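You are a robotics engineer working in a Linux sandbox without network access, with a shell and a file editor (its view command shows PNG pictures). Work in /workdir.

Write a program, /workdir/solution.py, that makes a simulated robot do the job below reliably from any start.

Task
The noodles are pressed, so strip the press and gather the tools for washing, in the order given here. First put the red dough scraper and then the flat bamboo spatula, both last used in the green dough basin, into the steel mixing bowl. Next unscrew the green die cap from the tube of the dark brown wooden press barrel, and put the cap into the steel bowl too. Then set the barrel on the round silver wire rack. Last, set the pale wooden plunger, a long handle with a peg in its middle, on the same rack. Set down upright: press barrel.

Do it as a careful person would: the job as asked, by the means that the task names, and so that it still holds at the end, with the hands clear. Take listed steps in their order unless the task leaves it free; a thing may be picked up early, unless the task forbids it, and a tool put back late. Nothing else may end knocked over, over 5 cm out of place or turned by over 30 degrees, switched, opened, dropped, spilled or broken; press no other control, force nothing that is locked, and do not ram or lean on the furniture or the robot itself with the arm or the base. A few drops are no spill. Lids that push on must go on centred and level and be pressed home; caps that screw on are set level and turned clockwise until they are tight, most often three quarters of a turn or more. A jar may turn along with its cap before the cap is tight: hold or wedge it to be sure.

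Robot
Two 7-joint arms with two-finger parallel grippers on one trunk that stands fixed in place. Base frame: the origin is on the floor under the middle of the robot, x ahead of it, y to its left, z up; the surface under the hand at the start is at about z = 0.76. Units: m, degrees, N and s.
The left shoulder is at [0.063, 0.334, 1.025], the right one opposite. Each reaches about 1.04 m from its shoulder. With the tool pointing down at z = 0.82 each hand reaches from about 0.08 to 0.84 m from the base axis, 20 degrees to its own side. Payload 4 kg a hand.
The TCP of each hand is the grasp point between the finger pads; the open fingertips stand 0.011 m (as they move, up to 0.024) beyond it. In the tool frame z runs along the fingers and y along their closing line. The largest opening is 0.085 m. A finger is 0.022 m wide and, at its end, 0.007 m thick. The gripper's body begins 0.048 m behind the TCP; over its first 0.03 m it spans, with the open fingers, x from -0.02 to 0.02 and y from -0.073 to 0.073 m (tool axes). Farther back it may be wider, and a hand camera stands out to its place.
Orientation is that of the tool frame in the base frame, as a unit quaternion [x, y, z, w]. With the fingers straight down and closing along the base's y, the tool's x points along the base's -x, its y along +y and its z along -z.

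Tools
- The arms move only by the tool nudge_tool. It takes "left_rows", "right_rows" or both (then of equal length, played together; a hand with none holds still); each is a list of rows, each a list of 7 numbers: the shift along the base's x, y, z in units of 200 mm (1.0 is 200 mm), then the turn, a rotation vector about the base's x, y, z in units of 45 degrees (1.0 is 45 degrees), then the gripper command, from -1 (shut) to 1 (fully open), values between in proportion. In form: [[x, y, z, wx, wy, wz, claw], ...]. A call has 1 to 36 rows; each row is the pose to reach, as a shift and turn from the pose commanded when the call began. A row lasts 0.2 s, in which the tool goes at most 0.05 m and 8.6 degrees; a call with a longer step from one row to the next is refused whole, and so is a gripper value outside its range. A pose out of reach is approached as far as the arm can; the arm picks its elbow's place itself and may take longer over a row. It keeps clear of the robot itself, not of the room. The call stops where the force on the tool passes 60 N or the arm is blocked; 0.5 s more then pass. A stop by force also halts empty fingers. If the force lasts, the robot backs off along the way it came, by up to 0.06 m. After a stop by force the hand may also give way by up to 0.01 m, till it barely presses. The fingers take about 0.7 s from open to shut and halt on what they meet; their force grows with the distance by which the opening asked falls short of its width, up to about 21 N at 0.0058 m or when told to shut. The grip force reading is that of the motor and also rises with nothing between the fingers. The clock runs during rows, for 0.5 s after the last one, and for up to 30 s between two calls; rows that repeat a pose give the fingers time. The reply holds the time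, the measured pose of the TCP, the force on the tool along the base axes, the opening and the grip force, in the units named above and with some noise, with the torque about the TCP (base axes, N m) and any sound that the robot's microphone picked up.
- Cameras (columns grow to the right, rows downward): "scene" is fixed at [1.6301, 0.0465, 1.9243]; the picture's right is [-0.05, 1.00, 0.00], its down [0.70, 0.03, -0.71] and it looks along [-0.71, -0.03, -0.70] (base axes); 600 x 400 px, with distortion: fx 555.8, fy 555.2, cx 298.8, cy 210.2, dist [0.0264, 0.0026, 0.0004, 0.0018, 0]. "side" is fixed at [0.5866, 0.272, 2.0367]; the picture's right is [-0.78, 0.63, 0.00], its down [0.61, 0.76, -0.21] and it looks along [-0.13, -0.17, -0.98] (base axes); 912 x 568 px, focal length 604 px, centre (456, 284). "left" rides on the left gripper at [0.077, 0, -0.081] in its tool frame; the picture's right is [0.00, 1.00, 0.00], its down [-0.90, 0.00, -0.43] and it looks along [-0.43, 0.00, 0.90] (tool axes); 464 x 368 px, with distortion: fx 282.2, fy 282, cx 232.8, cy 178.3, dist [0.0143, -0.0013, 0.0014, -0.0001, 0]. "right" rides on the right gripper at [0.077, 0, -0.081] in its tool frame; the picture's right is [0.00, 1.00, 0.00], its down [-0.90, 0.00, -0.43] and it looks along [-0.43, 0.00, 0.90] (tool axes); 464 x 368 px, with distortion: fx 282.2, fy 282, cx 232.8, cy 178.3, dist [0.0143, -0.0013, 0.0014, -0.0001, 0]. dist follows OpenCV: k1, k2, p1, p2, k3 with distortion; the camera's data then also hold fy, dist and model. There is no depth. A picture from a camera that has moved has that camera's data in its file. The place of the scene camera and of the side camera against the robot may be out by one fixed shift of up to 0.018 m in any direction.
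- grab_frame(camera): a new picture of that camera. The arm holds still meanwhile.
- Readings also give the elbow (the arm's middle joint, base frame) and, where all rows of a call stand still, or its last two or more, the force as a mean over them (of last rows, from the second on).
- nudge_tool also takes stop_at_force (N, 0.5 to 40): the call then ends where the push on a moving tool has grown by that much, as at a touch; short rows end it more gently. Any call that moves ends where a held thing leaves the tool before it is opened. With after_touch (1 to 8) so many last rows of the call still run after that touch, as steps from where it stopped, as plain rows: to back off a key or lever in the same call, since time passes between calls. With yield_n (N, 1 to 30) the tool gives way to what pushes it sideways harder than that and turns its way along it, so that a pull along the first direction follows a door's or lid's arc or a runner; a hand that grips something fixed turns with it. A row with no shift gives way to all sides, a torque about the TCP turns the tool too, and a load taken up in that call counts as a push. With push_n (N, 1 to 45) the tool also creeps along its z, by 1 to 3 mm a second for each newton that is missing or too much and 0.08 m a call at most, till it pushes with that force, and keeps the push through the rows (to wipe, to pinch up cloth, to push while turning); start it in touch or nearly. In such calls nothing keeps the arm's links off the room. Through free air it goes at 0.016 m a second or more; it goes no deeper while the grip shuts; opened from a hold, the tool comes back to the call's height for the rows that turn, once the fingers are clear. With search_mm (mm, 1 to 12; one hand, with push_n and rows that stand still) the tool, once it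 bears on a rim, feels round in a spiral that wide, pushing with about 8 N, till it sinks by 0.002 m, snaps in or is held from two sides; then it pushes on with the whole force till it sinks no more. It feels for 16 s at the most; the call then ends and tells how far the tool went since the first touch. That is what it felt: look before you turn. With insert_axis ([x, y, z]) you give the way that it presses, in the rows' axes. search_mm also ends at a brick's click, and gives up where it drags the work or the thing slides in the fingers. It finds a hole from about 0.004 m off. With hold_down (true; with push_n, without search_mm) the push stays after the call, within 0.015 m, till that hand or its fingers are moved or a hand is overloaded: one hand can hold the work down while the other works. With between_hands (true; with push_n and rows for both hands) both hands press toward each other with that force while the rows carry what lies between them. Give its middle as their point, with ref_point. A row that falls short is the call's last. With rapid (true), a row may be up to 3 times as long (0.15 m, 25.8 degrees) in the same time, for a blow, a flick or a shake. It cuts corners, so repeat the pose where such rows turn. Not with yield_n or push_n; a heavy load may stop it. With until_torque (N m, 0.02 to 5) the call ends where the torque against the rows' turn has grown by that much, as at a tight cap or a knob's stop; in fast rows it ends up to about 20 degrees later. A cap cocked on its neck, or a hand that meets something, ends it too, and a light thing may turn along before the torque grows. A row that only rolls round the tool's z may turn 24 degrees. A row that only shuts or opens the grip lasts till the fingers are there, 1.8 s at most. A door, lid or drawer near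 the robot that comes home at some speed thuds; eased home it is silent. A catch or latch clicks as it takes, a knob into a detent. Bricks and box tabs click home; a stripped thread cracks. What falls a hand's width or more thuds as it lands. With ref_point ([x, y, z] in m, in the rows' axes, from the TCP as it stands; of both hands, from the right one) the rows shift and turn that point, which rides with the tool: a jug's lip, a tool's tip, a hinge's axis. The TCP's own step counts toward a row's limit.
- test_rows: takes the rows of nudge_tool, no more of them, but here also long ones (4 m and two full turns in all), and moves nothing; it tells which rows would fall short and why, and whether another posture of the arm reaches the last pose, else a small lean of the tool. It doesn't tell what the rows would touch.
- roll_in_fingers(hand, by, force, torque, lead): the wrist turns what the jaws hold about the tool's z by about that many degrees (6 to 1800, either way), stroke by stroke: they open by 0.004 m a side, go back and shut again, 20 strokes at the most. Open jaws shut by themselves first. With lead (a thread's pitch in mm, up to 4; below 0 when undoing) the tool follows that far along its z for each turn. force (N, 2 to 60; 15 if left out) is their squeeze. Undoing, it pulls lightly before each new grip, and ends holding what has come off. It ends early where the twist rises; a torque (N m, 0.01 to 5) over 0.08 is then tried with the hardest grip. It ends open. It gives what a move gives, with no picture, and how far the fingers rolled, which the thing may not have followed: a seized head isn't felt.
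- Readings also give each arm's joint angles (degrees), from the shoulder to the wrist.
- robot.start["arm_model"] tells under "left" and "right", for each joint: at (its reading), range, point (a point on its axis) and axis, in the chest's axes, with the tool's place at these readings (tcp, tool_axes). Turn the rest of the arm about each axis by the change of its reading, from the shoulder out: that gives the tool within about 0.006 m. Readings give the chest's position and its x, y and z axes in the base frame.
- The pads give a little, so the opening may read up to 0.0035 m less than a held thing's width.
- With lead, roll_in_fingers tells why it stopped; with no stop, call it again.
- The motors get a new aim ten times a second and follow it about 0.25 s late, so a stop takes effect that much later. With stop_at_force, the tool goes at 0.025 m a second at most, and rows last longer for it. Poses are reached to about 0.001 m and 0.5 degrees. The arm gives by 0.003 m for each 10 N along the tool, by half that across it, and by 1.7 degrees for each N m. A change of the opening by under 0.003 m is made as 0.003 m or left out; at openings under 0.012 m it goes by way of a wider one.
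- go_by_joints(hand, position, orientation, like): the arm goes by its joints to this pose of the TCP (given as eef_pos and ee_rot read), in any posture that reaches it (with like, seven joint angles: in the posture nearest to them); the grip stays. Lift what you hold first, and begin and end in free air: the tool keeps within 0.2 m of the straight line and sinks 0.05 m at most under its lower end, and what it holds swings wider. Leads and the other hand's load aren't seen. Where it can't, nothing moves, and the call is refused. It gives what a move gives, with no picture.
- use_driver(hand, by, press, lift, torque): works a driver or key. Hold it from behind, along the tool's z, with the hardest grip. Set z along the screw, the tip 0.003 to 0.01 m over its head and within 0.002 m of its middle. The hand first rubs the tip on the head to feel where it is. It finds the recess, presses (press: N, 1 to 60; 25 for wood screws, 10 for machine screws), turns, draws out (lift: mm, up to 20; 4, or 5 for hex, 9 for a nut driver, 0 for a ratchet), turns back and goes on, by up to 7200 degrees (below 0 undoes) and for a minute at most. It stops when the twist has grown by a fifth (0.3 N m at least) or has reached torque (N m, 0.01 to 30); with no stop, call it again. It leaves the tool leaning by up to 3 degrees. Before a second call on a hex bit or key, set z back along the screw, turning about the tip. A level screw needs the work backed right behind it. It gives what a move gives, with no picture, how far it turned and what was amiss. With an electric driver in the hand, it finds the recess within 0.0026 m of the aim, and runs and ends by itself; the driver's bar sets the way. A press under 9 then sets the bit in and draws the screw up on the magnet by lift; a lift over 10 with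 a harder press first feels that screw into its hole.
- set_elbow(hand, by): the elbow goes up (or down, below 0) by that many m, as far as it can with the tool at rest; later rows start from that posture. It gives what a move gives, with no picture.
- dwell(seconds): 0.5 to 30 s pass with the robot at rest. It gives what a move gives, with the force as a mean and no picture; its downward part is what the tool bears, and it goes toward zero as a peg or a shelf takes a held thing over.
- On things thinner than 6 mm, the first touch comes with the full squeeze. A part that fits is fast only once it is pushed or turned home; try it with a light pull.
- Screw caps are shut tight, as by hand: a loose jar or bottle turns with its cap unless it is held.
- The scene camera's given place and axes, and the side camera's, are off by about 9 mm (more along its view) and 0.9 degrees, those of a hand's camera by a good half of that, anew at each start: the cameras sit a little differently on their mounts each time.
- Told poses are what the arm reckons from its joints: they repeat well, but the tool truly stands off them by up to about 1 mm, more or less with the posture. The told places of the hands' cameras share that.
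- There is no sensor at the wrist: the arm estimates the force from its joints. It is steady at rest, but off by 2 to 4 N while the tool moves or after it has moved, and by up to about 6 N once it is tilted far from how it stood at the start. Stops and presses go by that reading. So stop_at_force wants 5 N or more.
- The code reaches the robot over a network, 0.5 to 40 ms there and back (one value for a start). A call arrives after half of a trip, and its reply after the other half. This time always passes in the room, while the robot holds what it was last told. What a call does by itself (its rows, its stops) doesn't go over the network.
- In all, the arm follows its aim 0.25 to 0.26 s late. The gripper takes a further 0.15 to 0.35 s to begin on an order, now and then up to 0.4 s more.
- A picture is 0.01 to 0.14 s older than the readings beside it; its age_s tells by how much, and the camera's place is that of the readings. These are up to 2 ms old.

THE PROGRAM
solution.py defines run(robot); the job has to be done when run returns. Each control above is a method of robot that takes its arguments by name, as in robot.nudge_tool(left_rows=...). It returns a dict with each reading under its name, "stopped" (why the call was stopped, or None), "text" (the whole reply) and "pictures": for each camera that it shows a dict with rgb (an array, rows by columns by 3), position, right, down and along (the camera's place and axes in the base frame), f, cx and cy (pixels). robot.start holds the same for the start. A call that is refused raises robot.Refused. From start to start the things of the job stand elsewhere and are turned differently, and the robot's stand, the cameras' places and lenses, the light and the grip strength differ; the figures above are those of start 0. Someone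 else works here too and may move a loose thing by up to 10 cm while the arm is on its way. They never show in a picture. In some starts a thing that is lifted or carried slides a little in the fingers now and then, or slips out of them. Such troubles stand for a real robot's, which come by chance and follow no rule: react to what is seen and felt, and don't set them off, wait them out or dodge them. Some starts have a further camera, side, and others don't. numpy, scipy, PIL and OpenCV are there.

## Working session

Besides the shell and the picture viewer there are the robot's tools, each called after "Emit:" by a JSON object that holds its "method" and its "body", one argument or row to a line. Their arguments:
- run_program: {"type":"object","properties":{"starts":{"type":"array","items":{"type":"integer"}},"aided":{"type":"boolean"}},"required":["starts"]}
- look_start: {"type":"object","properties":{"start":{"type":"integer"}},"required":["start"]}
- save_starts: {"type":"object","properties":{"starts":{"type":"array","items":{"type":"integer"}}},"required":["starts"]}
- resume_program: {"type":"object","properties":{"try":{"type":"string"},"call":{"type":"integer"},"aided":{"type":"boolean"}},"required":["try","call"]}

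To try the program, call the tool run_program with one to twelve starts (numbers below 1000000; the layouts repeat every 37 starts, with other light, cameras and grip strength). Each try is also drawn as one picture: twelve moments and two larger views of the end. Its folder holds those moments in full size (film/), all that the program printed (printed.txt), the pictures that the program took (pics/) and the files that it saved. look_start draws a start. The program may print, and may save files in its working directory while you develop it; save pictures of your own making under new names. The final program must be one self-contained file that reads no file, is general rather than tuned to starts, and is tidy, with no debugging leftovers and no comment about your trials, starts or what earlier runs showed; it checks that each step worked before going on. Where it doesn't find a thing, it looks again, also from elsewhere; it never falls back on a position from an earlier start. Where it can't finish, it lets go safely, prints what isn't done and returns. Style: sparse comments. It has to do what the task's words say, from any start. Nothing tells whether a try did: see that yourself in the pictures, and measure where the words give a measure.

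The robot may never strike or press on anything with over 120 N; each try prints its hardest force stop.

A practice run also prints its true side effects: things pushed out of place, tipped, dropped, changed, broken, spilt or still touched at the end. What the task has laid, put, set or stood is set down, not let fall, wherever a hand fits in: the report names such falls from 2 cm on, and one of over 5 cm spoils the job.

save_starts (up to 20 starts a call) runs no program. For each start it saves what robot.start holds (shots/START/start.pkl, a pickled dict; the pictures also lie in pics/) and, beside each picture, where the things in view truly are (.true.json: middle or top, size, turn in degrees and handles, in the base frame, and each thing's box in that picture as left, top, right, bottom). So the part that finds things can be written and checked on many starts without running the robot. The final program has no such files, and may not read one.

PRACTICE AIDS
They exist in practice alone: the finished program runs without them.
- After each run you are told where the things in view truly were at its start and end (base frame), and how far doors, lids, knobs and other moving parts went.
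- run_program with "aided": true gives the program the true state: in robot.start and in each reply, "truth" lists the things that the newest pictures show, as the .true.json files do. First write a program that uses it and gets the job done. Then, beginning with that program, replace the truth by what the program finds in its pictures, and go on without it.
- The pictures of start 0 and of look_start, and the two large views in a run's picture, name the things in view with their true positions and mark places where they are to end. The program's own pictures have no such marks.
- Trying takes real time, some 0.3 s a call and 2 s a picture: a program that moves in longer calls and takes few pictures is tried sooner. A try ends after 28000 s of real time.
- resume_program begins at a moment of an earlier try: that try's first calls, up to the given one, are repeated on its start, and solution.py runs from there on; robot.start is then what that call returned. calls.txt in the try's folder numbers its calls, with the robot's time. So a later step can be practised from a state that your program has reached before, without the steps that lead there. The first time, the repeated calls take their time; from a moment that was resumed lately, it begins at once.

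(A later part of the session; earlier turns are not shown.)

```bash
cd /workdir; cat src/c_arm.py; cat dev/tail.py; cat dev/build.sh
```

```text
# The arms

CAMERA = np.array([0.077, 0, -0.081])
SIGHT = np.array([-0.267, 0, 0.964])  # through the middle of the picture's part that the fingers leave free


@functools.lru_cache(maxsize=None)
def gripper_points(millimetres):
    """Points that fill the fingers, body and camera at an opening, in the tool frame."""
    inner, end = millimetres / 2000, fingertip(millimetres / 1000)
    boxes = [((-0.011, 0.011), (inner, inner + 0.008), (-0.014, end)),
             ((-0.014, 0.014), (inner, inner + 0.022), (-0.035, -0.018)),
             ((-0.02, 0.02), (0, inner + 0.031), (-0.078, -0.04)),
             ((-0.04, 0.04), (0, 0.045), (-0.18, -0.08)),
             ((0.05, 0.095), (0, 0.025), (-0.11, -0.065))]
    half = np.vstack([list(itertools.product(*(np.linspace(a, b, int((b - a) / 0.014) + 2) for a, b in box)))
                      for box in boxes])
    return np.vstack([half, half * [1, -1, 1]])


class Chain:
    """Kinematics of one arm in the base frame; joint angles in degrees."""

    def __init__(self, start, hand):
        model = start['arm_model'][hand]
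        chest = Pose(np.array(start['chest position']), np.array(start['chest axes']).T)
        self.rest = np.array(model['at'])
        self.low, self.high = np.array(model['range']).T
        self.points = chest.at(model['point'])
        self.axes = np.array(model['axis']) @ chest.R.T
        self.axes /= np.linalg.norm(self.axes, axis=1)[:, None]
        self.tool = chest.times(Pose(model['tcp'], Rotation.from_matrix(np.array(model['tool_axes']).T).as_matrix()))

    def forward(self, q):
        """The tool's pose, and a point on each joint's axis and that axis."""
        link, points, axes = Pose(np.zeros(3), np.eye(3)), [], []
        for p, axis, angle in zip(self.points, self.axes, np.radians(q - self.rest)):
            points.append(link.at(p))
            axes.append(link.R @ axis)
            R = link.R @ cv2.Rodrigues(axis * angle)[0]
            link = Pose(points[-1] - R @ p, R)
        return link.times(self.tool), np.array(points), np.array(axes)

    def solve(self, goal, q, steps=40):
        """Joint angles near q that reach the goal with the elbow high, or None."""
        for i in range(steps):
            pose, points, axes = self.forward(q)
            error = np.r_[goal.p - pose.p, 0.3 * cv2.Rodrigues(goal.R @ pose.R.T)[0].ravel()]
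            J = np.vstack([np.cross(axes, pose.p - points).T, 0.3 * axes.T])
            inverse = J.T @ np.linalg.inv(J @ J.T + 1e-4 * np.eye(6))
            rise = np.r_[np.cross(axes[:3], points[3] - points[:3])[:, 2], np.zeros(4)]
            away = np.maximum(self.low + 20 - q, 0) - np.maximum(q - self.high + 20, 0)
            wish = (rise + 0.02 * away) * (i < steps - 8)
            change = np.degrees(inverse @ error + wish - inverse @ (J @ wish))
            q = np.clip(q + change * min(1, 20 / (np.abs(change).max() + 1e-9)), self.low, self.high)
            if np.abs(change).max() < 0.05:
                break
        return q if np.linalg.norm(error) < 0.002 else None

    def links(self, q):
        """Points along the middle of the upper arm, the forearm and the wrist."""
        pose, points, _ = self.forward(q)
        joints = [points[1], points[3], points[5], pose.at([0, 0, -0.16])]
        return np.vstack([np.linspace(a, b, 10) for a, b in zip(joints, joints[1:])])


class Hand:
    """One arm with its gripper and camera; readings is shared between the hands."""

    def __init__(self, robot, name, readings):
        self.robot, self.name, self.readings = robot, name, readings
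        self.side = 1 if name == 'left' else -1
        self.chain = Chain(robot.start, name)
        self.rest = Pose(np.array([0.4, 0.5 * self.side, 1.15]), tool(180, 10))
        self.claw = 1.0
        self.mount, self.table_colour = np.zeros(6), None
        self.load, self.load_pose = None, None

    def read(self, what):
        return np.array(self.readings[f'{self.name}_{what}'])

    @property
    def pose(self):
        return Pose(self.read('eef_pos'), Rotation.from_quat(self.read('ee_rot')).as_matrix())

    @property
    def width(self):
        return float(np.clip(self.read('gripper_width'), 0, 0.085))

    def azimuth(self, p):
        return bearing(p - self.chain.points[1])

    def split(self, pose):
        """A tool's orientation as its swing from straight down and its twist, unwrapped about the arm's line."""
        axis = np.cross(-UP, pose.R[:, 2])
        swing = axis / max(np.linalg.norm(axis), 1e-9) * math.radians(angle_between(-UP, pose.R[:, 2]))
        line = self.azimuth(pose.at([0, 0, -0.3]))
        return swing, line, (bearing(-(turn(-swing) @ pose.R)[:, 0]) - line) % 360 - 180

    def posture(self, pose):
        """Joint angles that reach the pose with some travel to spare, or None."""
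        _, line, twist = self.split(pose)
        if abs(twist) > 160 or np.linalg.norm(pose.at([0, 0, -0.25]) - self.chain.points[1]) > 0.85:
            return None
        q = self.chain.solve(pose, np.array([-self.side * line, 35, 0, 85, 0, 60, -self.side * twist]))
        if q is not None and q[3] > 32 and np.minimum(q - self.chain.low, self.chain.high - q).min() > 8:
            return q
        return None

    def path(self, start, goal, step=0.035):
        """Poses along the straight way, twisting the way round that the last joint allows."""
        (swing, line, twist), (goal_swing, goal_line, goal_twist) = self.split(start), self.split(goal)
        q = self.read('joint angles')
        if q[5] < 25 or abs(q[4]) > 110:
            goal_twist = twist + wrap(goal_twist - twist)
        elif abs(wrap(twist + self.side * q[6])) < 90:
            twist = wrap(twist + self.side * q[6]) - self.side * q[6]
        yaw, spin = line + twist + 180, wrap(goal_line - line) + goal_twist - twist
        shift, lean = goal.p - start.p, goal_swing - swing
        count = math.ceil(max(np.linalg.norm(shift) / step, (abs(spin) + np.degrees(np.linalg.norm(lean))) / 8, 1))
        return [Pose(start.p + shift * t, turn(swing + lean * t) @ tool(yaw + spin * t))
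                for t in np.arange(1, count + 1) / count]

    def command(self, control, **arguments):
        """Call a control, note its readings and return why it stopped, if it did."""
        reply = getattr(self.robot, control)(**arguments)
        self.readings.update(reply)
        return reply['stopped']

    def holds(self, thing):
        return thing.widths[0] < self.width < thing.widths[1]

    def check_load(self):
        if self.load and not self.holds(self.load):
            raise Setback(f'the {self.load.name} slipped out')

    def move(self, goal, step=0.035, stop_at_force=None):
        """Go straight to the goal; with stop_at_force, True if something was met on the way."""
        guard = {'stop_at_force': stop_at_force} if stop_at_force else {}
        for _ in range(8):
            start = self.pose
            poses = self.path(start, goal, step)
            rows = [[*((pose.p - start.p) / 0.2).tolist(),
                     *(Rotation.from_matrix(pose.R @ start.R.T).as_rotvec(degrees=True) / 45).tolist(), self.claw]
                    for pose in poses[:36]]
            stopped = self.command('nudge_tool', **{self.name + '_rows': rows}, **guard)
            if stopped and 'left the tool' in stopped:
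                self.command('dwell', seconds=1)
                self.check_load()
                continue
            self.check_load()
            if stopped and guard:
                return True
            if stopped:
                raise Setback(f'the {self.name} hand was stopped on its way')
            if len(poses) <= 36:
                break
        if np.linalg.norm(self.pose.p - goal.p) > 0.006 or Rotation.from_matrix(self.pose.R @ goal.R.T).magnitude() > 0.05:
            raise FellShort(f'the {self.name} hand fell short')
        return False

    def touch(self, goal, slack=0.0):
        """Creep to the goal and on by slack until something is met; an early touch is felt twice."""
        way = (goal.p - self.pose.p) / np.linalg.norm(goal.p - self.pose.p)
        last = math.inf
        while self.move(goal.shifted(way * slack), step=0.004, stop_at_force=5):
            left = (goal.p - self.pose.p) @ way
            if left < 0.008 or last - left < 0.004:
                return True
            last = left
            self.move(self.pose.shifted(-way * 0.005))
        return False

    def jump(self, goal):
        """Go by the joints, into the posture with the elbow high."""
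        q = self.posture(goal)
        self.command('go_by_joints', hand=self.name, position=goal.p.tolist(),
                     orientation=Rotation.from_matrix(goal.R).as_quat().tolist(),
                     **({} if q is None else {'like': q.tolist()}))
        self.check_load()

    def grip(self, width):
        self.claw = float(np.clip(width / 0.0425 - 1, -1, 1))
        self.command('nudge_tool', **{self.name + '_rows': [[0, 0, 0, 0, 0, 0, self.claw]]})

    def view(self):
        view = View(self.robot.grab_frame(camera=self.name)['pictures'][self.name], self.pose, self.width)
        view.adjust(self.mount, self.table_colour)
        return view

    def aim(self, spot, height, twist=0, aside=(0,)):
        """Poses that show a spot to the camera from a height, as nearly from above as the arm can."""
        for lean in (15, 30, 45, 55, 65):
            R = tool(self.azimuth(spot) + 180 + twist, lean)
            sight = R @ SIGHT
            p = spot + sight * (height - spot[2]) / sight[2] - R @ CAMERA
            poses = [Pose(p + R[:, 1] * offset, R) for offset in aside]
            if all(self.posture(pose) is not None for pose in poses):
                return poses
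        return []


# ---- development only ----
import pickle, time, traceback
NAMES = {'scraper': 'dough scraper', 'spatula': 'bamboo spatula', 'barrel': 'noodle press barrel', 'plunger': 'noodle press plunger', 'die cap': 'die cap', 'steel bowl': 'steel mixing bowl', 'rack': 'steaming rack', 'dough basin': 'dough basin'}
MID = {'barrel': 0.047, 'plunger': 0.057, 'steel bowl': -0.063, 'rack': -0.024, 'dough basin': -0.076}
def _truth(st):
    tr = st.get('truth')
    if isinstance(tr, dict): tr = tr.get('things', tr)
    return {t['name']: t for t in tr or [] if 'centre' in t and t['name'] in NAMES.values()}
class Spy:
    def __init__(s, robot):
        s.r = robot; s.start = robot.start; s.Refused = robot.Refused; s.T = _truth(robot.start); s.n = 0; s.st = robot.start; s.tag = ''; s.fresh = {}
    def __getattr__(s, k):
        def call(**kw):
            s.n += 1
            st = getattr(s.r, k)(**kw)
            if 'left_eef_pos' in st: s.st = st
            for n, t in _truth(st).items():
                o = s.T.get(n)
                if o and (np.linalg.norm(np.array(o['centre']) - t['centre']) > 0.004 or (n != 'die cap' and abs(wrap(o.get('yaw', 0) - t.get('yaw', 0))) > 4)):
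                    held = [h.load.name for h in JOB[0].hands.values() if h.load] if JOB else []
                    if not any(NAMES[x] == n or (x == 'barrel' and n == 'die cap') for x in held): say('~ moved', n.split()[-1], o['centre'], o.get('yaw'), '->', t['centre'], t.get('yaw'), t.get('tilt'))
                s.T[n] = t
            if st['stopped'] and not (kw.get('stop_at_force') and 'force' in st['stopped']) and 'come off' not in st['stopped']: say('!! stopped', k, st['stopped'][:110])
            for l in st['text'].split('\n'):
                if l.startswith(('sound', 'heard')): say('!!', l[:100])
            return st
        return call
JOB, SPY = [], []
def say(*a): print('[%d %.0fs]' % (SPY[0].n, SPY[0].st['t']), *a)
def err(thing, pose):
    t = SPY[0].T.get(NAMES[thing.name])
    out = 'at %s yaw %.0f tilt %.0f' % (pose.p.round(3), pose.yaw, pose.tilt)
    if t:
        out += ' | err %s' % ((pose.at([0, 0, MID.get(thing.name, 0)]) - t['centre']) * 1000).round().astype(int)
        if thing.hold and thing is not CAP: out += ' yaw %.0f' % (wrap(2 * (pose.yaw - t['yaw'])) / 2)
        if t.get('tilt'): out += ' tilt %s' % t['tilt']
    return out
def patch(cls, name):
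    def deco(f):
        old = cls.__dict__[name]; static = isinstance(old, staticmethod); old = old.__func__ if static else old
        new = lambda *a, **k: f(old, *a, **k)
        setattr(cls, name, staticmethod(new) if static else new)
    return deco
@patch(Job, '__init__')
def _(old, self, robot): old(self, robot); JOB.append(self)
@patch(Hand, 'view')
def _(old, self):
    pic = self.robot.grab_frame(camera=self.name)['pictures'][self.name]
    v = View(pic, self.pose, self.width); v.adjust(self.mount, self.table_colour); v.n = SPY[0].n
    pickle.dump(dict(n=v.n, cam=self.name, pic={k: x for k, x in pic.items()}, pose=tuple(self.pose), width=self.width, mount=self.mount, white=self.table_colour, truth=dict(SPY[0].T), tag=[f.name for f in traceback.extract_stack()[-6:-2]]), open('log.pkl', 'ab'))
    return v
@patch(Job, 'survey')
def _(old, self):
    r = old(self)
    pickle.dump({h.name: (h.mount, h.table_colour) for h in self.hands.values()}, open('cal.pkl', 'wb'))
    for t, p in self.places.items(): say('survey', t.name, err(t, p))
    return r
@patch(Job, 'recognise')
def _(old, thing, views, spot, reach):
    pose, q = old(thing, views, spot, reach); say('see', thing.name, 'q %.2f' % q, err(thing, pose)); return pose, q
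@patch(Job, 'unmoved')
def _(old, self, thing, views):
    p = self.places[thing]; last = []
    f = thing.shape.slide
    thing.shape.slide = lambda *a: (last.append(f(*a)), last[-1])[1]
    r = old(self, thing, views); del thing.shape.slide
    if not r or thing.hold: say('  check' if r else '  CHECK FAILED', thing.name, 'q %.2f' % last[0][1], 'diff %.0f' % (1000 * thing.shape.difference(p, last[0][0])), err(thing, last[0][0]).split('|')[-1])
    return r
@patch(Hand, 'touch')
def _(old, self, goal, slack=0.0):
    r = old(self, goal, slack)
    if r or slack: say('  touch' if r else '  NO TOUCH', 'z %.4f goal %.4f' % (self.pose.p[2], goal.p[2]), 'F', self.read('force'), 'w %.4f' % self.width)
    return r
@patch(Hand, 'jump')
def _(old, self, goal):
    old(self, goal)
    if self.table_colour is not None: say('!! jump', self.name, goal.p.round(2), self.read('joint angles').round())
@patch(Job, 'close_on')
def _(old, hand, grip):
    old(hand, grip); say('  shut', hand.name, 'z %.4f slant %.0f w %.4f' % (hand.pose.p[2], angle_between(grip.R[:, 2], -UP), hand.width), hand.read('joint angles').round().astype(int))
_run = run
def run(robot):
    SPY.append(Spy(robot)); t = time.time()
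    try: _run(SPY[0])
    except Exception: print('!!', traceback.format_exc()[-900:])
    say('end; cpu %.0f s' % time.process_time())
#!/bin/sh
cd /workdir; cat src/a_head.py src/b_see.py src/c_arm.py src/d_job.py "$@" > solution.py; python -m py_compile solution.py
```

```bash
cd /workdir; cat src/d_job.py
```

```text
# The job

NEAR, FAR = TABLE + 0.37, TABLE + 0.52  # camera heights for a close and for a wide look
FREE_AIR = 0.97                         # an empty hand travels at least this high
STANDOFF = 0.055
CAP_SEAT = Pose(np.array([0, 0, 0.091]), np.eye(3))
SWEEP = [np.array([x, y, TABLE]) for x in (0.4, 0.65, 0.9) for y in np.arange(-0.75, 0.76, 0.25)]


def upright(p, yaw=0.0):
    return Pose(np.asarray(p, float), rz(yaw))


def back(pose, by):
    """A tool's pose drawn back along its fingers."""
    return pose.shifted(-pose.R[:, 2] * by)


def cheapest(options, possible, what):
    """The first of the (cost, option) pairs, by rising cost, that is possible."""
    for _, option in sorted(options, key=lambda pair: pair[0]):
        if possible(option):
            return option
    raise Setback(f'there is no way to {what}')


class Job:
    def __init__(self, robot):
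        self.robot = robot
        readings = dict(robot.start)
        self.hands = {name: Hand(robot, name, readings) for name in ('left', 'right')}
        self.left, self.right = self.hands.values()
        self.places = {}
        self.views = []

    # Room to move

    def obstacles(self, *ignored):
        clouds = [pose.at(thing.shape.points if thing.shell is None else thing.shell)
                  for thing, pose in self.places.items() if thing not in ignored]
        return cKDTree(np.vstack(clouds + [np.zeros((1, 3))]))

    @staticmethod
    def bulk(hand, pose, width=None):
        """Points of the gripper and its load with the tool at a pose."""
        points = gripper_points(round(1000 * (hand.width if width is None else width)))
        if hand.load:
            points = np.vstack([points, hand.load_pose.at(hand.load.shape.points[::2])])
        return pose.at(points)

    def room(self, hand, pose, obstacles, width=None):
        return obstacles.query(self.bulk(hand, pose, width), distance_upper_bound=0.05)[0].min()

    def fits(self, hand, poses, obstacles, margin, width=None):
        """Whether the arm can take all these poses and keep the margin from the obstacles."""
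        if any(self.room(hand, pose, obstacles, width) < margin for pose in poses):
            return False
        for pose in poses:
            q = hand.posture(pose)
            if q is None:
                return False
            links = hand.chain.links(q)
            if min(obstacles.query(links, distance_upper_bound=0.1)[0].min(), links[:, 2].min() - TABLE) < 0.06:
                return False
        return True

    def go(self, hand, goal):
        """Up as far as needed to pass over everything, across, and down to the goal."""
        start, obstacles = hand.pose, self.obstacles(hand.load)
        margin, lowest = (0.025, TABLE) if hand.load else (0.035, FREE_AIR)
        for z in np.arange(min(max(lowest, min(start.p[2], goal.p[2])), 1.09), 1.1, 0.01):
            up, over = (pose.at_height(max(z, pose.p[2])) for pose in (start, goal))
            if all(self.room(hand, pose, obstacles) > margin and self.bulk(hand, pose)[:, 2].min() > TABLE + margin
                   for pose in [up] + hand.path(up, over)):
                break
        try:
            if up.p[2] > start.p[2] + 0.002:
                hand.move(up)
            hand.move(over)
        except FellShort:
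            with contextlib.suppress(FellShort):
                hand.move(hand.pose.at_height(max(hand.pose.p[2], 1.05)))
            hand.jump(over.at_height(max(over.p[2], 1.05)))
        if np.linalg.norm(hand.pose.p - goal.p) > 0.002:
            hand.move(goal)

    def withdraw(self, hand):
        if hand.pose.p[2] < FREE_AIR - 0.01:
            with contextlib.suppress(FellShort):
                if not hand.load:
                    hand.move(back(hand.pose, STANDOFF))
                hand.move(hand.pose.at_height(max(FREE_AIR, hand.pose.p[2])))

    def park(self, hand):
        if np.linalg.norm(hand.pose.p - hand.rest.p) > 0.02:
            self.withdraw(hand)
            self.go(hand, hand.rest)

    # Finding things

    def survey(self):
        """Align both hand cameras on the table's grain and note roughly where everything stands."""
        for hand in (self.right, self.left):
            hand.jump(hand.rest)
            hand.grip(0.085)
        for hand, things in ((self.left, (BASIN, BOWL)), (self.right, (RACK, BARREL, PLUNGER))):
            wide = [((0.48, 0.46 * hand.side), FAR + 0.03, 0), ((0.48, 0.08 * hand.side), FAR + 0.03, 0),
                    ((0.82, -0.1), FAR, 0)]
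            close = [((0.62, -0.1), NEAR, twist) for twist in (70, 0, -70)]
            views = []
            for spot, height, twist in wide + close:
                for pose in hand.aim(level(spot, TABLE), height, twist):
                    self.go(hand, pose)
                    views.append(hand.view())
            self.park(hand)
            hand.mount = mounting_error(views)
            hand.table_colour = np.median(np.vstack([view.rgb[view.clear > 0] for view in views[-3:]]), axis=0)
            for view in views:
                view.adjust(hand.mount, hand.table_colour)
            for thing in things:
                found = [thing.shape.slide([view], upright(level(spot, thing.levels[0])), 0.3)
                         for view, (spot, _, _) in zip(views, wide)]
                pose, score = max(found, key=lambda pair: pair[1])
                if score > thing.least:
                    self.places[thing] = pose
                else:
                    self.locate(thing, level(wide[1][0], TABLE))
                    self.park(hand)
        return True

    @staticmethod
    def recognise(thing, views, spot, reach):
        """The best pose for a thing near a spot; standing, unless another way of lying fits clearly better."""
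        found = [thing.shape.slide(views, upright(level(spot, z)), reach) for z in thing.levels]
        best = max(found, key=lambda pair: pair[1], default=None)
        if thing.hold:
            pose, score = thing.shape.tumble(views, spot, reach)
            if best is None or (score > best[1] + 0.04 and thing.shape.difference(pose, best[0]) > 0.01):
                return pose, score
        return best

    def locate(self, thing, near=None, hand=None):
        """Look where the thing was last seen or is expected, then ever farther from there."""
        hand = hand or self.hands[thing.hand]
        close = NEAR if thing.hold else FAR
        spot = self.places[thing].p if thing in self.places else near
        looks = [(spot, close)] * (thing in self.places) + [(spot, FAR)]
        looks += [(other, FAR) for other in sorted(SWEEP, key=lambda other: apart(other, spot))
                  if other[1] * hand.side > -0.3]
        second_looks = 6
        while looks:
            spot, height = looks.pop(0)
            self.views = []
            for pose in hand.aim(spot, height, aside=(-0.06, 0.06) if thing.hold else (0,)):
                self.go(hand, pose)
                self.views.append(hand.view())
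            if not self.views:
                continue
            pose, score = self.recognise(thing, self.views, spot, 0.2 if height == FAR else 0.13)
            if score > thing.least and height == close and apart(pose.p, spot) < 0.06:
                self.places[thing] = pose
                return pose
            if score > 0.75 * thing.least and second_looks and (height != close or apart(pose.p, spot) > 0.03):
                second_looks -= 1
                looks.insert(0, (pose.p, close))
        raise Trouble(f'the {thing.name} is nowhere to be seen')

    def unmoved(self, thing, views):
        """Correct a thing's place from these views; False if it has moved or is not seen."""
        old = self.places[thing]
        pose, score = thing.shape.slide(views, old, 0.11)
        if score < 0.7 * thing.least:
            return False
        self.places[thing] = pose
        return thing.shape.difference(old, pose) < (0.008 if thing.hold else 0.015)

    def in_bowl(self, pose):
        self.unmoved(BOWL, self.views)
        return apart(pose.p, self.places[BOWL].p) < 0.095 and pose.p[2] < BOWL_RIM - 0.025

    def on_rack(self, pose):
        if pose.tilt > 8 or abs(pose.p[2] - RACK_TOP) > 0.012:
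            return False
        self.unmoved(RACK, self.views)
        return apart(pose.p, self.places[RACK].p) < 0.12

    # Picking up and setting down

    def choose_grip(self, hand, thing):
        """The most nearly vertical grip for which the hand has room."""
        pose, options = self.places[thing], []
        lines = [(pose.R @ heading(90 + yaw), abs(wrap(2 * yaw)) / 20)
                 for yaw in range(0, 360, 15 if thing.round else 180)]
        if thing in (SPATULA, CAP):
            lines += [(pose.R[:, 2], 0), (-pose.R[:, 2], 0)]
        for line, cost in lines:
            if abs(line[2]) > 0.72:
                continue
            if not thing.levels and abs(line[2]) < 0.4:
                line = heading(bearing(line))
            down = line * line[2] - UP
            down /= np.linalg.norm(down)
            for lean in (0, 15, -15, 30, -30, 42, -42, 54, -54, 66, 76, 85):
                R = np.c_[np.cross(line, down), line, down] @ ry(lean)
                grip = back(Pose(pose.at(thing.hold), R), fingertip(0.03) - thing.bite)
                slant = angle_between(R[:, 2], -UP)
                sunk = TABLE + 0.001 - self.bulk(hand, grip, 0.03)[:, 2].min()
                if sunk > 0.012 * math.cos(math.radians(slant)):
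                    continue
                grip = back(grip, max(sunk, 0) / -R[2, 2])
                askew = angle_between(R[:, 2], -pose.R[:, 2]) if thing.levels else 0
                options.append((cost + max(slant, askew) + askew / 5 + abs(hand.split(grip)[2]) / 30, grip))
        obstacles = self.obstacles(thing)

        def possible(grip):
            way = [grip, back(grip, STANDOFF / 2)] + [back(grip, STANDOFF).shifted(UP * z) for z in (0, 0.03, 0.07)]
            return self.fits(hand, way, obstacles, 0.005, thing.opening)

        return cheapest(options, possible, f'grip the {thing.name}')

    def pick(self, hand, thing):
        grip = self.choose_grip(hand, thing)
        point = self.places[thing].at(thing.hold)
        hand.grip(thing.opening)
        self.go(hand, back(grip, STANDOFF))
        if not self.unmoved(thing, [hand.view()]):
            raise Setback(f'the {thing.name} has moved')
        grip = grip.shifted(self.places[thing].at(thing.hold) - point)
        hand.move(back(grip, STANDOFF - 0.005))
        self.close_on(hand, grip)
        if not hand.holds(thing):
            raise Setback(f'the fingers missed the {thing.name}')
        hand.load, hand.load_pose = thing, hand.pose.inverse().times(self.places[thing])

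    @staticmethod
    def close_on(hand, grip):
        if hand.touch(grip):
            if np.linalg.norm(hand.pose.p - grip.p) > 0.012:
                raise Setback('the fingers met something on their way in')
            hand.move(back(hand.pose, 0.002))
        hand.grip(0)

    def set_down(self, hand, goal, feel):
        """Feel the way down over the last stretch, and let go once the load is borne."""
        self.go(hand, goal.shifted(UP * feel))
        thing = hand.load
        foot = goal.times(hand.load_pose).at(thing.shape.corners)[:, 2].min()
        hand.touch(goal, foot - TABLE + 0.01)
        self.release(hand)
        self.withdraw(hand)

    def release(self, hand):
        thing, hand.load = hand.load, None
        self.places[thing] = hand.pose.times(hand.load_pose)
        hand.grip(thing.opening)

    def stand(self, hand, targets, floor, suits=lambda target: True):
        """Set the load down at the cheapest of the (cost, upright pose) targets that suits and has room."""
        obstacles = self.obstacles(hand.load, RACK if floor == RACK_TOP else None)
        to_tool = hand.load_pose.inverse()

        def possible(target):
            goal = target.times(to_tool)
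            return (self.fits(hand, [goal, goal.shifted(UP * 0.06)], obstacles, 0.02, hand.load.opening)
                    and self.bulk(hand, goal)[:, 2].min() > floor - 0.001 and suits(target))

        twist = hand.split(hand.pose)[2]
        options = [(cost + abs(hand.split(target.times(to_tool))[2] - twist) / 2000, target)
                   for cost, target in targets]
        self.set_down(hand, cheapest(options, possible, f'stand the {hand.load.name}').times(to_tool), 0.025)

    def stand_on_table(self, hand, suits=lambda target: True):
        """Stand the load on the table, as near as may be, where it can be taken from above."""
        now, shoulder = hand.pose.times(hand.load_pose), hand.chain.points[1]
        spots = [level(now.p, TABLE) + [x, y, 0] for x, y in itertools.product(np.arange(-9, 4) * 0.05, np.arange(-4, 5) * 0.05)]
        targets = [(apart(spot, now.p), upright(spot, now.yaw + yaw)) for spot in spots for yaw in range(0, 360, 15)
                   if spot[0] > 0.38 and -0.4 < spot[1] < 0 and apart(spot, shoulder) < 0.66]
        self.stand(hand, targets, TABLE, suits)

    def put_on_rack(self, hand):
        """Side by side on the rack, each with its wing along the way it comes."""
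        rack = self.places[RACK].p
        along = bearing(rack - hand.pose.p) if hand.load is BARREL else self.places[BARREL].yaw
        targets = []
        for yaw, offset in itertools.product(range(0, 360, 30), (0.055, -0.055, 0.075, -0.075, 0.1, -0.1)):
            p = rack + offset * heading(along + yaw + 90)
            cost = 10 * abs(offset) + abs(wrap(2 * yaw)) / 400
            if hand.load is BARREL:
                cost -= apart(p, self.places[PLUNGER].p) / 2
            targets.append((cost, upright(p, along + yaw)))
        self.stand(hand, targets, RACK_TOP)

    def put_in_bowl(self, hand):
        """The long tools lie to one side, along the way they come; the cap goes where they leave most room."""
        thing, bowl = hand.load, self.places[BOWL].p
        along = bearing(self.places[BASIN].p - bowl)
        depth = hand.load_pose.at(thing.shape.corners)[:, 2].max()

        def goal(side, offset, yaw):
            return Pose(level(bowl + offset * heading(side) - tool(yaw) @ hand.load_pose.p, BOWL_FLOOR + depth), tool(yaw))

        if thing is CAP:
            tools = self.obstacles(BOWL)
            options = [(-min(self.room(hand, pose.shifted(UP * z), tools, CAP.opening) for z in (0, 0.02, 0.04))
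                        + abs(hand.split(pose)[2]) / 30000, pose)
                       for pose in (goal(yaw, 0.03, yaw) for yaw in range(0, 360, 15))]
        else:
            twist = hand.split(hand.pose)[2]
            options = [(abs(hand.split(pose)[2] - twist), pose)
                       for pose in (goal(along + 90, 0.018, along + flip) for flip in (0, 180))]
        pose = cheapest(options, lambda pose: all(hand.posture(pose.at_height(z)) is not None for z in (pose.p[2], 1.0)),
                        'reach into the bowl')
        self.go(hand, pose.at_height(1.0))
        if not self.unmoved(BOWL, [hand.view()]):
            self.locate(BOWL, hand=hand)
            raise Setback('the bowl has moved')
        pose = pose.shifted(self.places[BOWL].p - bowl)
        hand.move(pose.shifted(UP * 0.14))
        hand.move(pose.shifted(UP * 0.075))
        hand.touch(pose, 0.02)
        self.release(hand)
        self.withdraw(hand)

    # The cap

    def steadying_grip(self, barrel, spare=0.0):
        """Where the left hand can hold a wing while the right one works on the cap, or None."""
        above = Pose(barrel.at(CAP_SEAT.p), tool(self.right.azimuth(barrel.p) + 180))
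        q = self.right.posture(above)
        if q is None or barrel.tilt > 8:
            return None
        right_arm, obstacles = cKDTree(self.right.chain.links(q)), self.obstacles(BARREL)
        for yaw in sorted((barrel.yaw, barrel.yaw + 180), key=lambda yaw: -heading(yaw)[1]):
            tips = Pose(barrel.p + 0.11 * heading(yaw) + 0.007 * UP, tool(yaw + 180, -25))
            grip = back(tips, fingertip(0.03))
            way = [grip.shifted(UP * z) for z in (0, 0.05, 0.1, 0.2)]
            if self.fits(self.left, way, obstacles, 0.015 + spare, 0.06):
                if right_arm.query(self.left.chain.links(self.left.posture(grip)))[0].min() > 0.17 + spare:
                    return grip
        return None

    def is_capped(self, barrel):
        seat = barrel.times(CAP_SEAT)
        pose, score = CAP.shape.slide(self.views, seat, 0.005)
        return score > CAP.least and apart(pose.p, seat.p) < 0.012

    def unscrew(self):
        left, right, barrel = self.left, self.right, self.places[BARREL]
        self.places.pop(CAP, None)
        grip = self.steadying_grip(barrel)
        if grip is None:
            self.pick(right, BARREL)
            return
        facing = tool(right.azimuth(barrel.p) + 180)
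        self.go(right, Pose(level(barrel.p + [0.02, -0.12, 0], 1.1), facing))
        right.grip(0.062)
        left.grip(0.06)
        self.go(left, grip.shifted(UP * 0.05))
        if not self.unmoved(BARREL, [right.view()]):
            raise Setback('the barrel has moved')
        self.close_on(left, grip)
        if not 0.02 < left.width < 0.04:
            raise Setback("the fingers missed the barrel's wing")
        seat = barrel.times(CAP_SEAT)
        self.go(right, Pose(seat.p + 0.07 * UP, facing))
        cap, score = CAP.shape.slide([right.view()], seat, 0.02)
        if score < CAP.least or apart(cap.p, seat.p) > 0.012:
            raise Setback('the cap is not where it was')
        work = Pose(cap.p + 0.016 * UP, facing)
        right.move(work.shifted(UP * 0.035))
        if right.touch(work):
            raise Setback('the fingers met something on their way to the cap')
        right.claw = -1.0
        stopped = right.command('roll_in_fingers', hand='right', by=-900, force=40, torque=1.5, lead=-3)
        if 'come off' not in (stopped or '') or not right.holds(CAP):
            raise Setback('the cap has not come off')
        right.load, right.load_pose = CAP, Pose(np.array([0, 0, 0.016]), tool(0))
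        self.places[CAP] = cap
        if right.move(right.pose.shifted(UP * 0.025), step=0.005, stop_at_force=12):
            self.release(right)
            raise Setback('the cap still holds on')
        right.move(Pose(right.pose.p + [0, -0.03, 0.05], facing))
        right.command('set_elbow', hand='right', by=0.25)
        left.grip(0.06)
        self.park(left)

    # Each step does one round of work and returns True once it sees that its part is done.

    def tool_to_bowl(self, thing):
        hand = self.left
        self.park(self.right)
        if not hand.load:
            if self.in_bowl(self.locate(thing, self.places[BASIN].p)):
                return True
            self.pick(hand, thing)
        self.put_in_bowl(hand)

    def cap_to_bowl(self):
        hand = self.right
        self.park(self.left)
        if not hand.load:
            if CAP in self.places and self.in_bowl(self.locate(CAP)):
                return True
            barrel = self.locate(BARREL)
            if self.is_capped(barrel):
                self.unscrew()
            elif not self.in_bowl(self.locate(CAP, barrel.p)):
                self.pick(hand, CAP)
        if hand.load is BARREL:
            self.stand_on_table(hand, lambda target: self.steadying_grip(target, 0.015) is not None)
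        elif hand.load:
            self.put_in_bowl(hand)

    def part_to_rack(self, thing):
        hand = self.right
        if not hand.load:
            if apart(self.places[thing].p, self.places[RACK].p) > RACK_RADIUS:
                self.locate(RACK)
            if self.on_rack(self.locate(thing)):
                return True
            self.pick(hand, thing)
        if angle_between(hand.load_pose.R[:, 2], -UP) > 35:
            self.stand_on_table(hand)
        else:
            self.put_on_rack(hand)

    def repeat(self, step):
        for _ in range(12):
            try:
                if step():
                    return
            except (Setback, self.robot.Refused) as setback:
                print(f'Trying again: {setback}')
                self.recover()
        raise Trouble('it failed too often')

    def recover(self):
        """Open whatever holds nothing that is being carried, and lift both hands clear."""
        for hand in (self.right, self.left):
            if hand.load and not hand.holds(hand.load):
                thing = hand.load
                self.release(hand)
                self.places[thing] = self.places[thing].at_height(RACK_TOP)
            elif not hand.load and hand.claw < -0.9:
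                hand.grip(min(0.085, max(0.045, hand.width + 0.025)))
            with contextlib.suppress(Setback, self.robot.Refused):
                self.withdraw(hand)

    def finish(self):
        """Set down whatever is still held and take the hands out of the way."""
        self.recover()
        for hand in (self.right, self.left):
            with contextlib.suppress(Trouble, self.robot.Refused):
                if hand.load:
                    hand.touch(hand.pose.at_height(TABLE))
                    self.release(hand)
                self.park(hand)


def run(robot):
    job = Job(robot)
    steps = [('look over the table', job.survey),
             ('put the scraper into the bowl', lambda: job.tool_to_bowl(SCRAPER)),
             ('put the spatula into the bowl', lambda: job.tool_to_bowl(SPATULA)),
             ('unscrew the cap and put it into the bowl', job.cap_to_bowl),
             ('set the barrel on the rack', lambda: job.part_to_rack(BARREL)),
             ('set the plunger on the rack', lambda: job.part_to_rack(PLUNGER))]
    try:
        while steps:
            job.repeat(steps[0][1])
            steps.pop(0)
        print('All done.')
    except Trouble as trouble:
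        print(f'Stopped: {trouble}. Not done: ' + '; '.join(name for name, _ in steps) + '.')
    finally:
        job.finish()
```

```bash
cd /workdir; cat dev/lab.py; cat dev/mlog.py; cat dev/t11.py; cat runs/009_start0/printed.txt
```

```text
import pickle,glob,json,time,sys
for f in ('a_head','b_see'): exec(open(f'/workdir/src/{f}.py').read())
np.set_printoptions(precision=3,suppress=True,linewidth=200)
def hand_of(pic):
    A=np.array([pic['right'],pic['down'],pic['along']]).T
    T=np.array([[0,1,0],[-.9026,0,-.4305],[-.4305,0,.9026]]).T
    R=Rotation.from_matrix(A@T.T).as_matrix()
    return Pose(np.array(pic['position'])-R@[.077,0,-.081],R)
def view_of(e):
    v=View(e['pic'],hand_of(e['pic']),e['width']); v.adjust(e['mount'],np.float32(e['white'])); return v
CAPPED=BARREL
NAMES={'scraper':'dough scraper','spatula':'bamboo spatula','capped':'noodle press barrel','barrel':'noodle press barrel','plunger':'noodle press plunger','cap':'die cap','bowl':'steel mixing bowl','rack':'steaming rack','basin':'dough basin'}
def true_pose(T,k):
    t=T[NAMES[k]]; p=np.array(t['centre'],float); R=rz(t['yaw'])
    if k in('capped','barrel'): p[2]-=.047
    if k=='plunger': p[2]-=.057
    if k=='bowl': p[2]=.885
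    if k=='rack': p[2]=.81
    if k=='basin': p[2]=.911
    return Pose(p,R)
def has(e,k):
    T=e['truth']
    if NAMES[k] not in e['seen']: return False
    if k in('capped','barrel'):
        on=np.linalg.norm(np.array(T['die cap']['centre'])-T['noodle press barrel']['centre'])<.05
        return on==(k=='capped')
    return True
def load(): return pickle.load(open('/workdir/dev/D.pkl','rb'))
def draw(v,shape,P,im=None,col=(255,255,0),sc=1):
    im=cv2.resize(v.rgb,None,fx=sc,fy=sc,interpolation=cv2.INTER_CUBIC) if im is None else im
    pts,al,n1,n2=shape.edges; e=(v.eye-P.p)@P.R
    s=(((e-pts)*n1).sum(1)*((e-pts)*n2).sum(1))<0
    for u in v.pixels(P.at(pts[s])):
        if abs(u).max()<2000: cv2.circle(im,(int((u[0]+.5)*sc),int((u[1]+.5)*sc)),1,col,-1)
    return im
def mont(ims,n,out='/workdir/dev/m1.png'):
    H=max(i.shape[0] for i in ims);W=max(i.shape[1] for i in ims); R=(len(ims)+n-1)//n
    o=np.zeros((R*H,n*W,3),np.uint8)
    for k,i in enumerate(ims): o[k//n*H:k//n*H+i.shape[0],k%n*W:k%n*W+i.shape[1]]=i
    cv2.imwrite(out,o[:,:,::-1])
def grey(m): return cv2.cvtColor(np.clip(m*127+128,0,255).astype(np.uint8),cv2.COLOR_GRAY2RGB)
import sys,glob,cv2,numpy as np
d=sys.argv[1]; n=int(sys.argv[2]); sc=float(sys.argv[3]); pats=sys.argv[4:] or ['*']
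fs=sorted(f for p in pats for f in glob.glob(d+'/pics/'+p+'.png') if not f.split('/')[-1].startswith('000'))
ims=[]
for f in fs:
    im=cv2.imread(f); im=cv2.resize(im,None,fx=sc,fy=sc,interpolation=cv2.INTER_CUBIC if sc>1 else cv2.INTER_AREA)
    cv2.putText(im,f.split('/')[-1][:-4],(5,20),0,0.6,(0,255,255),2); ims.append(im)
H=max(i.shape[0] for i in ims);W=max(i.shape[1] for i in ims)
R=(len(ims)+n-1)//n
o=np.zeros((R*H,n*W,3),np.uint8)
for k,i in enumerate(ims): o[k//n*H:k//n*H+i.shape[0],k%n*W:k%n*W+i.shape[1]]=i
cv2.imwrite('/workdir/dev/m1.png',o)
exec(open('/workdir/dev/lab.py').read())
D=load(); ims=[]
for k,tag in(('scraper','dough scraper'),('spatula','bamboo spatula')):
  S=globals()[k.upper()]
  for run in sorted({e['run'] for e in D}):
    es=[e for e in D if e['run']==run and e['tag'].startswith(tag)][:3]; V=[view_of(e) for e in es]; P=true_pose(es[0]['truth'],k)
    t=time.time(); F,q=S.search(V[:2],P.p+[.03,-.02,0],.12,.765,.93); t=time.time()-t
    G,q2=S.fit(V[1:],F.p[None],F.R[None],ANY_WAY,.003)
    H,q3=S.fit(V,F.p[None],F.R[None],ANY_WAY,.003)
    print(k,run,'t %.1f'%t,*['| q %.2f err %s yaw %.1f tilt %.0f'%(qq,((X.p-P.p)@P.R*1000).round(1),wrap(X.yaw-P.yaw),X.tilt) for X,qq in((F,q),(G,q2),(H,q3))])
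    ims+=[draw(V[0],S,F),draw(V[2],S,H)]
mont([cv2.resize(i,None,fx=.7,fy=.7,interpolation=cv2.INTER_AREA) for i in ims],6,'dev/m2.png')
[26 50s] survey dough basin at [0.401 0.496 0.911] yaw -96 tilt 0 | err [1 3 0]
[26 50s] survey steel bowl at [0.392 0.151 0.885] yaw -20 tilt 0 | err [2 1 0]
[26 50s] survey rack at [ 0.551 -0.448  0.81 ] yaw 9 tilt 0 | err [1 2 0]
[26 50s] survey barrel at [ 0.487 -0.153  0.76 ] yaw 26 tilt 0 | err [0 1 0] yaw 0
[26 50s] survey plunger at [ 0.935 -0.014  0.76 ] yaw -118 tilt 0 | err [ 0 -1  0] yaw 0
[30 57s] see scraper q 0.49 at [0.481 0.539 0.844] yaw -143 tilt 131 | err [  1   1 -16] yaw -1
[34 60s] see scraper q 0.49 at [0.481 0.54  0.859] yaw -142 tilt 5 | err [ 1  2 -1] yaw 0
[34 60s]   CHECK FAILED steel bowl q 0.04 diff 84  err [14 85  0]
[38 65s]   check scraper q 0.57 diff 0  err [ 1  2 -1] yaw -0
[41 71s]   shut left z 0.8726 slant 0 w 0.0216 [-25  31   2  98  -1  50 -11]
[47 83s]   touch z 0.7916 goal 0.7999 F [-0.9  0.  -0.7] w 0.0216
[48 84s] ~ moved scraper [0.374, 0.151, 0.78] 88.0 -> [0.374, 0.158, 0.773] 89.0 32
[54 91s] see scraper q 0.58 at [0.377 0.158 0.768] yaw 87 tilt 33 | err [ 3  0 -5] yaw -2 tilt 32
[58 97s] see spatula q 0.26 at [0.306 0.446 0.833] yaw 95 tilt 31 | err [ -1 -15 -22] yaw -4 tilt 7
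[62 101s] see spatula q 0.36 at [0.31  0.455 0.837] yaw -82 tilt 160 | err [  3  -6 -18] yaw -1 tilt 7
[62 101s]   CHECK FAILED steel bowl q 0.10 diff 2  err [2 0 0]
[66 106s]   CHECK FAILED spatula q 0.37 diff 29  err [  4 -35 -18] yaw 0 tilt 7
Trying again: the spatula has moved
[72 113s] see spatula q 0.37 at [0.312 0.441 0.831] yaw -82 tilt 157 | err [  5 -20 -24] yaw -1 tilt 7
[72 113s]   CHECK FAILED steel bowl q 0.13 diff 1  err [3 1 0]
[76 119s]   CHECK FAILED spatula q 0.21 diff 68  err [ 10 -88 -24] yaw -3 tilt 7
Trying again: the spatula has moved
[82 126s] see spatula q 0.37 at [0.308 0.464 0.819] yaw -82 tilt 146 | err [  1   3 -36] yaw -1 tilt 7
[86 129s] see spatula q 0.33 at [0.309 0.456 0.852] yaw -82 tilt 12 | err [ 2 -5 -3] yaw -1 tilt 7
[86 129s]   CHECK FAILED steel bowl q 0.07 diff 2  err [2 0 0]
[90 134s]   CHECK FAILED spatula q 0.36 diff 9  err [  1 -14  -3] yaw -1 tilt 7
Trying again: the spatula has moved
[96 140s] see spatula q 0.32 at [0.31  0.454 0.861] yaw -81 tilt 18 | err [ 3 -7  6] yaw -0 tilt 7
[96 140s]   CHECK FAILED steel bowl q 0.10 diff 2  err [2 0 0]
[100 146s]   CHECK FAILED spatula q 0.32 diff 14  err [  2 -21   6] yaw -0 tilt 7
Trying again: the spatula has moved
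[106 152s] see spatula q 0.34 at [0.311 0.441 0.827] yaw -80 tilt 156 | err [  4 -20 -28] yaw 1 tilt 7
[106 152s]   CHECK FAILED steel bowl q 0.11 diff 2  err [2 1 0]
[110 159s]   CHECK FAILED spatula q 0.38 diff 13  err [  5 -33 -28] yaw 0 tilt 7
Trying again: the spatula has moved
[116 167s] see spatula q 0.36 at [0.311 0.442 0.825] yaw -81 tilt 162 | err [  4 -19 -30] yaw 0 tilt 7
[116 167s]   CHECK FAILED steel bowl q 0.13 diff 2  err [2 1 0]
Trying again: there is no way to grip the spatula
[120 171s] see spatula q 0.34 at [0.308 0.462 0.852] yaw -81 tilt 19 | err [ 1  1 -3] yaw -0 tilt 7
[120 171s]   CHECK FAILED steel bowl q 0.11 diff 2  err [2 1 0]
[124 176s]   CHECK FAILED spatula q 0.34 diff 14  err [-2  2 -3] yaw 0 tilt 7
Trying again: the spatula has moved
[130 182s] see spatula q 0.35 at [0.308 0.46  0.855] yaw -82 tilt 30 | err [ 1 -1  0] yaw -1 tilt 7
[130 182s]   CHECK FAILED steel bowl q 0.08 diff 2  err [2 1 0]
Trying again: there is no way to grip the spatula
[134 187s] see spatula q 0.33 at [0.309 0.456 0.852] yaw -82 tilt 16 | err [ 2 -5 -3] yaw -1 tilt 7
[134 187s]   CHECK FAILED steel bowl q 0.08 diff 2  err [2 1 0]
[138 192s]   CHECK FAILED spatula q 0.34 diff 29  err [-3 10 -3] yaw 0 tilt 7
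Trying again: the spatula has moved
[144 199s] see spatula q 0.32 at [0.308 0.455 0.853] yaw -82 tilt 8 | err [ 1 -6 -2] yaw -1 tilt 7
[144 199s]   CHECK FAILED steel bowl q 0.07 diff 3  err [1 1 0]
[148 204s]   check spatula q 0.34 diff 7  err [  0 -13  -2] yaw -1 tilt 7
[150 208s]   touch z 0.8735 goal 0.8687 F [-1.7  0.3  1.1] w 0.0403
[152 210s]   shut left z 0.8758 slant 0 w 0.0209 [-150  -54  -77  130  -55   76    1]
[158 220s] ~ moved scraper [0.374, 0.158, 0.773] 89.0 -> [0.374, 0.163, 0.773] 90.0 32
[158 220s] ~ moved bowl [0.39, 0.15, 0.822] -90.0 -> [0.39, 0.156, 0.822] -89.0 0
[162 225s]   touch z 0.8231 goal 0.8059 F [-1.6 -0.6 -1.1] w 0.0199
[169 234s] see spatula q 0.38 at [0.379 0.166 0.801] yaw -92 tilt 158 | err [ 3  2 -4] yaw 0 tilt 13
[174 243s] see barrel q 0.51 at [ 0.488 -0.153  0.76 ] yaw -154 tilt 0 | err [1 1 0] yaw -0
[178 249s]   check barrel q 0.42 diff 0  err [1 0 0] yaw -0
[181 255s]   shut right z 0.8502 slant 0 w 0.0437 [ 10  35 -18  99  14  48  -9]
[185 260s]   touch z 0.8500 goal 0.8502 F [-1.1 -1.4  2.1] w 0.0437
[192 267s] see barrel q 0.58 at [ 0.488 -0.155  0.76 ] yaw 55 tilt 0 | err [ 1 -1  0] yaw -1
[198 278s]   check barrel q 0.63 diff 2  err [2 1 0] yaw -0
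[200 283s]   shut left z 0.7892 slant 25 w 0.0293 [ 12  65 -34  59   6  63 -87]
[206 317s] ~ moved cap [0.487, -0.154, 0.851] -124.0 -> [0.487, -0.155, 0.86] -95.0 0
[221 350s]   touch z 0.8279 goal 0.7890 F [-1.8 -2.2  1.3] w 0.0437
[228 357s] see die cap q 0.73 at [0.377 0.132 0.808] yaw -151 tilt 7 | err [ 0  0 -2] tilt 9
[230 362s] see rack q 0.45 at [ 0.552 -0.45   0.81 ] yaw 92 tilt 0 | err [2 0 0]
[234 368s] see barrel q 0.59 at [ 0.486 -0.156  0.76 ] yaw 56 tilt 0 | err [-1 -1  0] yaw -0
[238 373s]   check barrel q 0.47 diff 1  err [0 1 0] yaw -0
[241 379s]   shut right z 0.8508 slant 0 w 0.0379 [ 14  35 -13  99  10  48  25]
[242 380s] !! stopped nudge_tool stopped in row 3 (right hand): the held thing left the tool; the commanded pose is now the measured one
Trying again: the barrel slipped out
[248 389s] see rack q 0.48 at [ 0.55 -0.45  0.81] yaw -176 tilt 0 | err [0 0 0]
[252 395s] see barrel q 0.60 at [ 0.488 -0.153  0.76 ] yaw -126 tilt 0 | err [0 0 0] yaw 0
[256 400s]   check barrel q 0.46 diff 1  err [1 0 0] yaw 0
[259 406s]   shut right z 0.8511 slant 0 w 0.0379 [ 13  34 -14  99  11  47  22]
[263 412s]   touch z 0.9010 goal 0.9011 F [ 0.  -0.6  1.7] w 0.0379
[270 421s] see barrel q 0.72 at [ 0.497 -0.462  0.81 ] yaw 102 tilt 0 | err [ 1 -1  0] yaw 0
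[272 424s] see rack q 0.43 at [ 0.551 -0.449  0.81 ] yaw -176 tilt 0 | err [1 1 0]
[276 429s] see plunger q 0.53 at [ 0.935 -0.014  0.76 ] yaw -118 tilt 0 | err [ 0 -1  0] yaw 0
[280 434s]   check plunger q 0.34 diff 1  err [ 1 -1  0] yaw 0
[283 440s]   shut right z 0.8617 slant 54 w 0.0283 [  5  73 -33  44  24  15  11]
[287 447s]   touch z 0.8628 goal 0.8617 F [-1.9  1.5 -1.4] w 0.0283
[292 454s] see rack q 0.42 at [ 0.55  -0.449  0.81 ] yaw -175 tilt 0 | err [0 1 0]
[296 460s] see plunger q 0.55 at [ 0.636 -0.063  0.76 ] yaw 63 tilt 0 | err [ 1 -1  0] yaw -0
[300 465s]   check plunger q 0.52 diff 1  err [1 0 0] yaw -0
[303 471s]   shut right z 0.8665 slant 0 w 0.0283 [  6  63 -54  54  47  81  14]
[307 478s]   touch z 0.9163 goal 0.9165 F [-1.5  0.2  1.2] w 0.0283
[315 487s] see plunger q 0.66 at [ 0.605 -0.44   0.81 ] yaw 103 tilt 0 | err [ 1 -2  0] yaw -0
All done.
[316 490s] end; cpu 40 s
```

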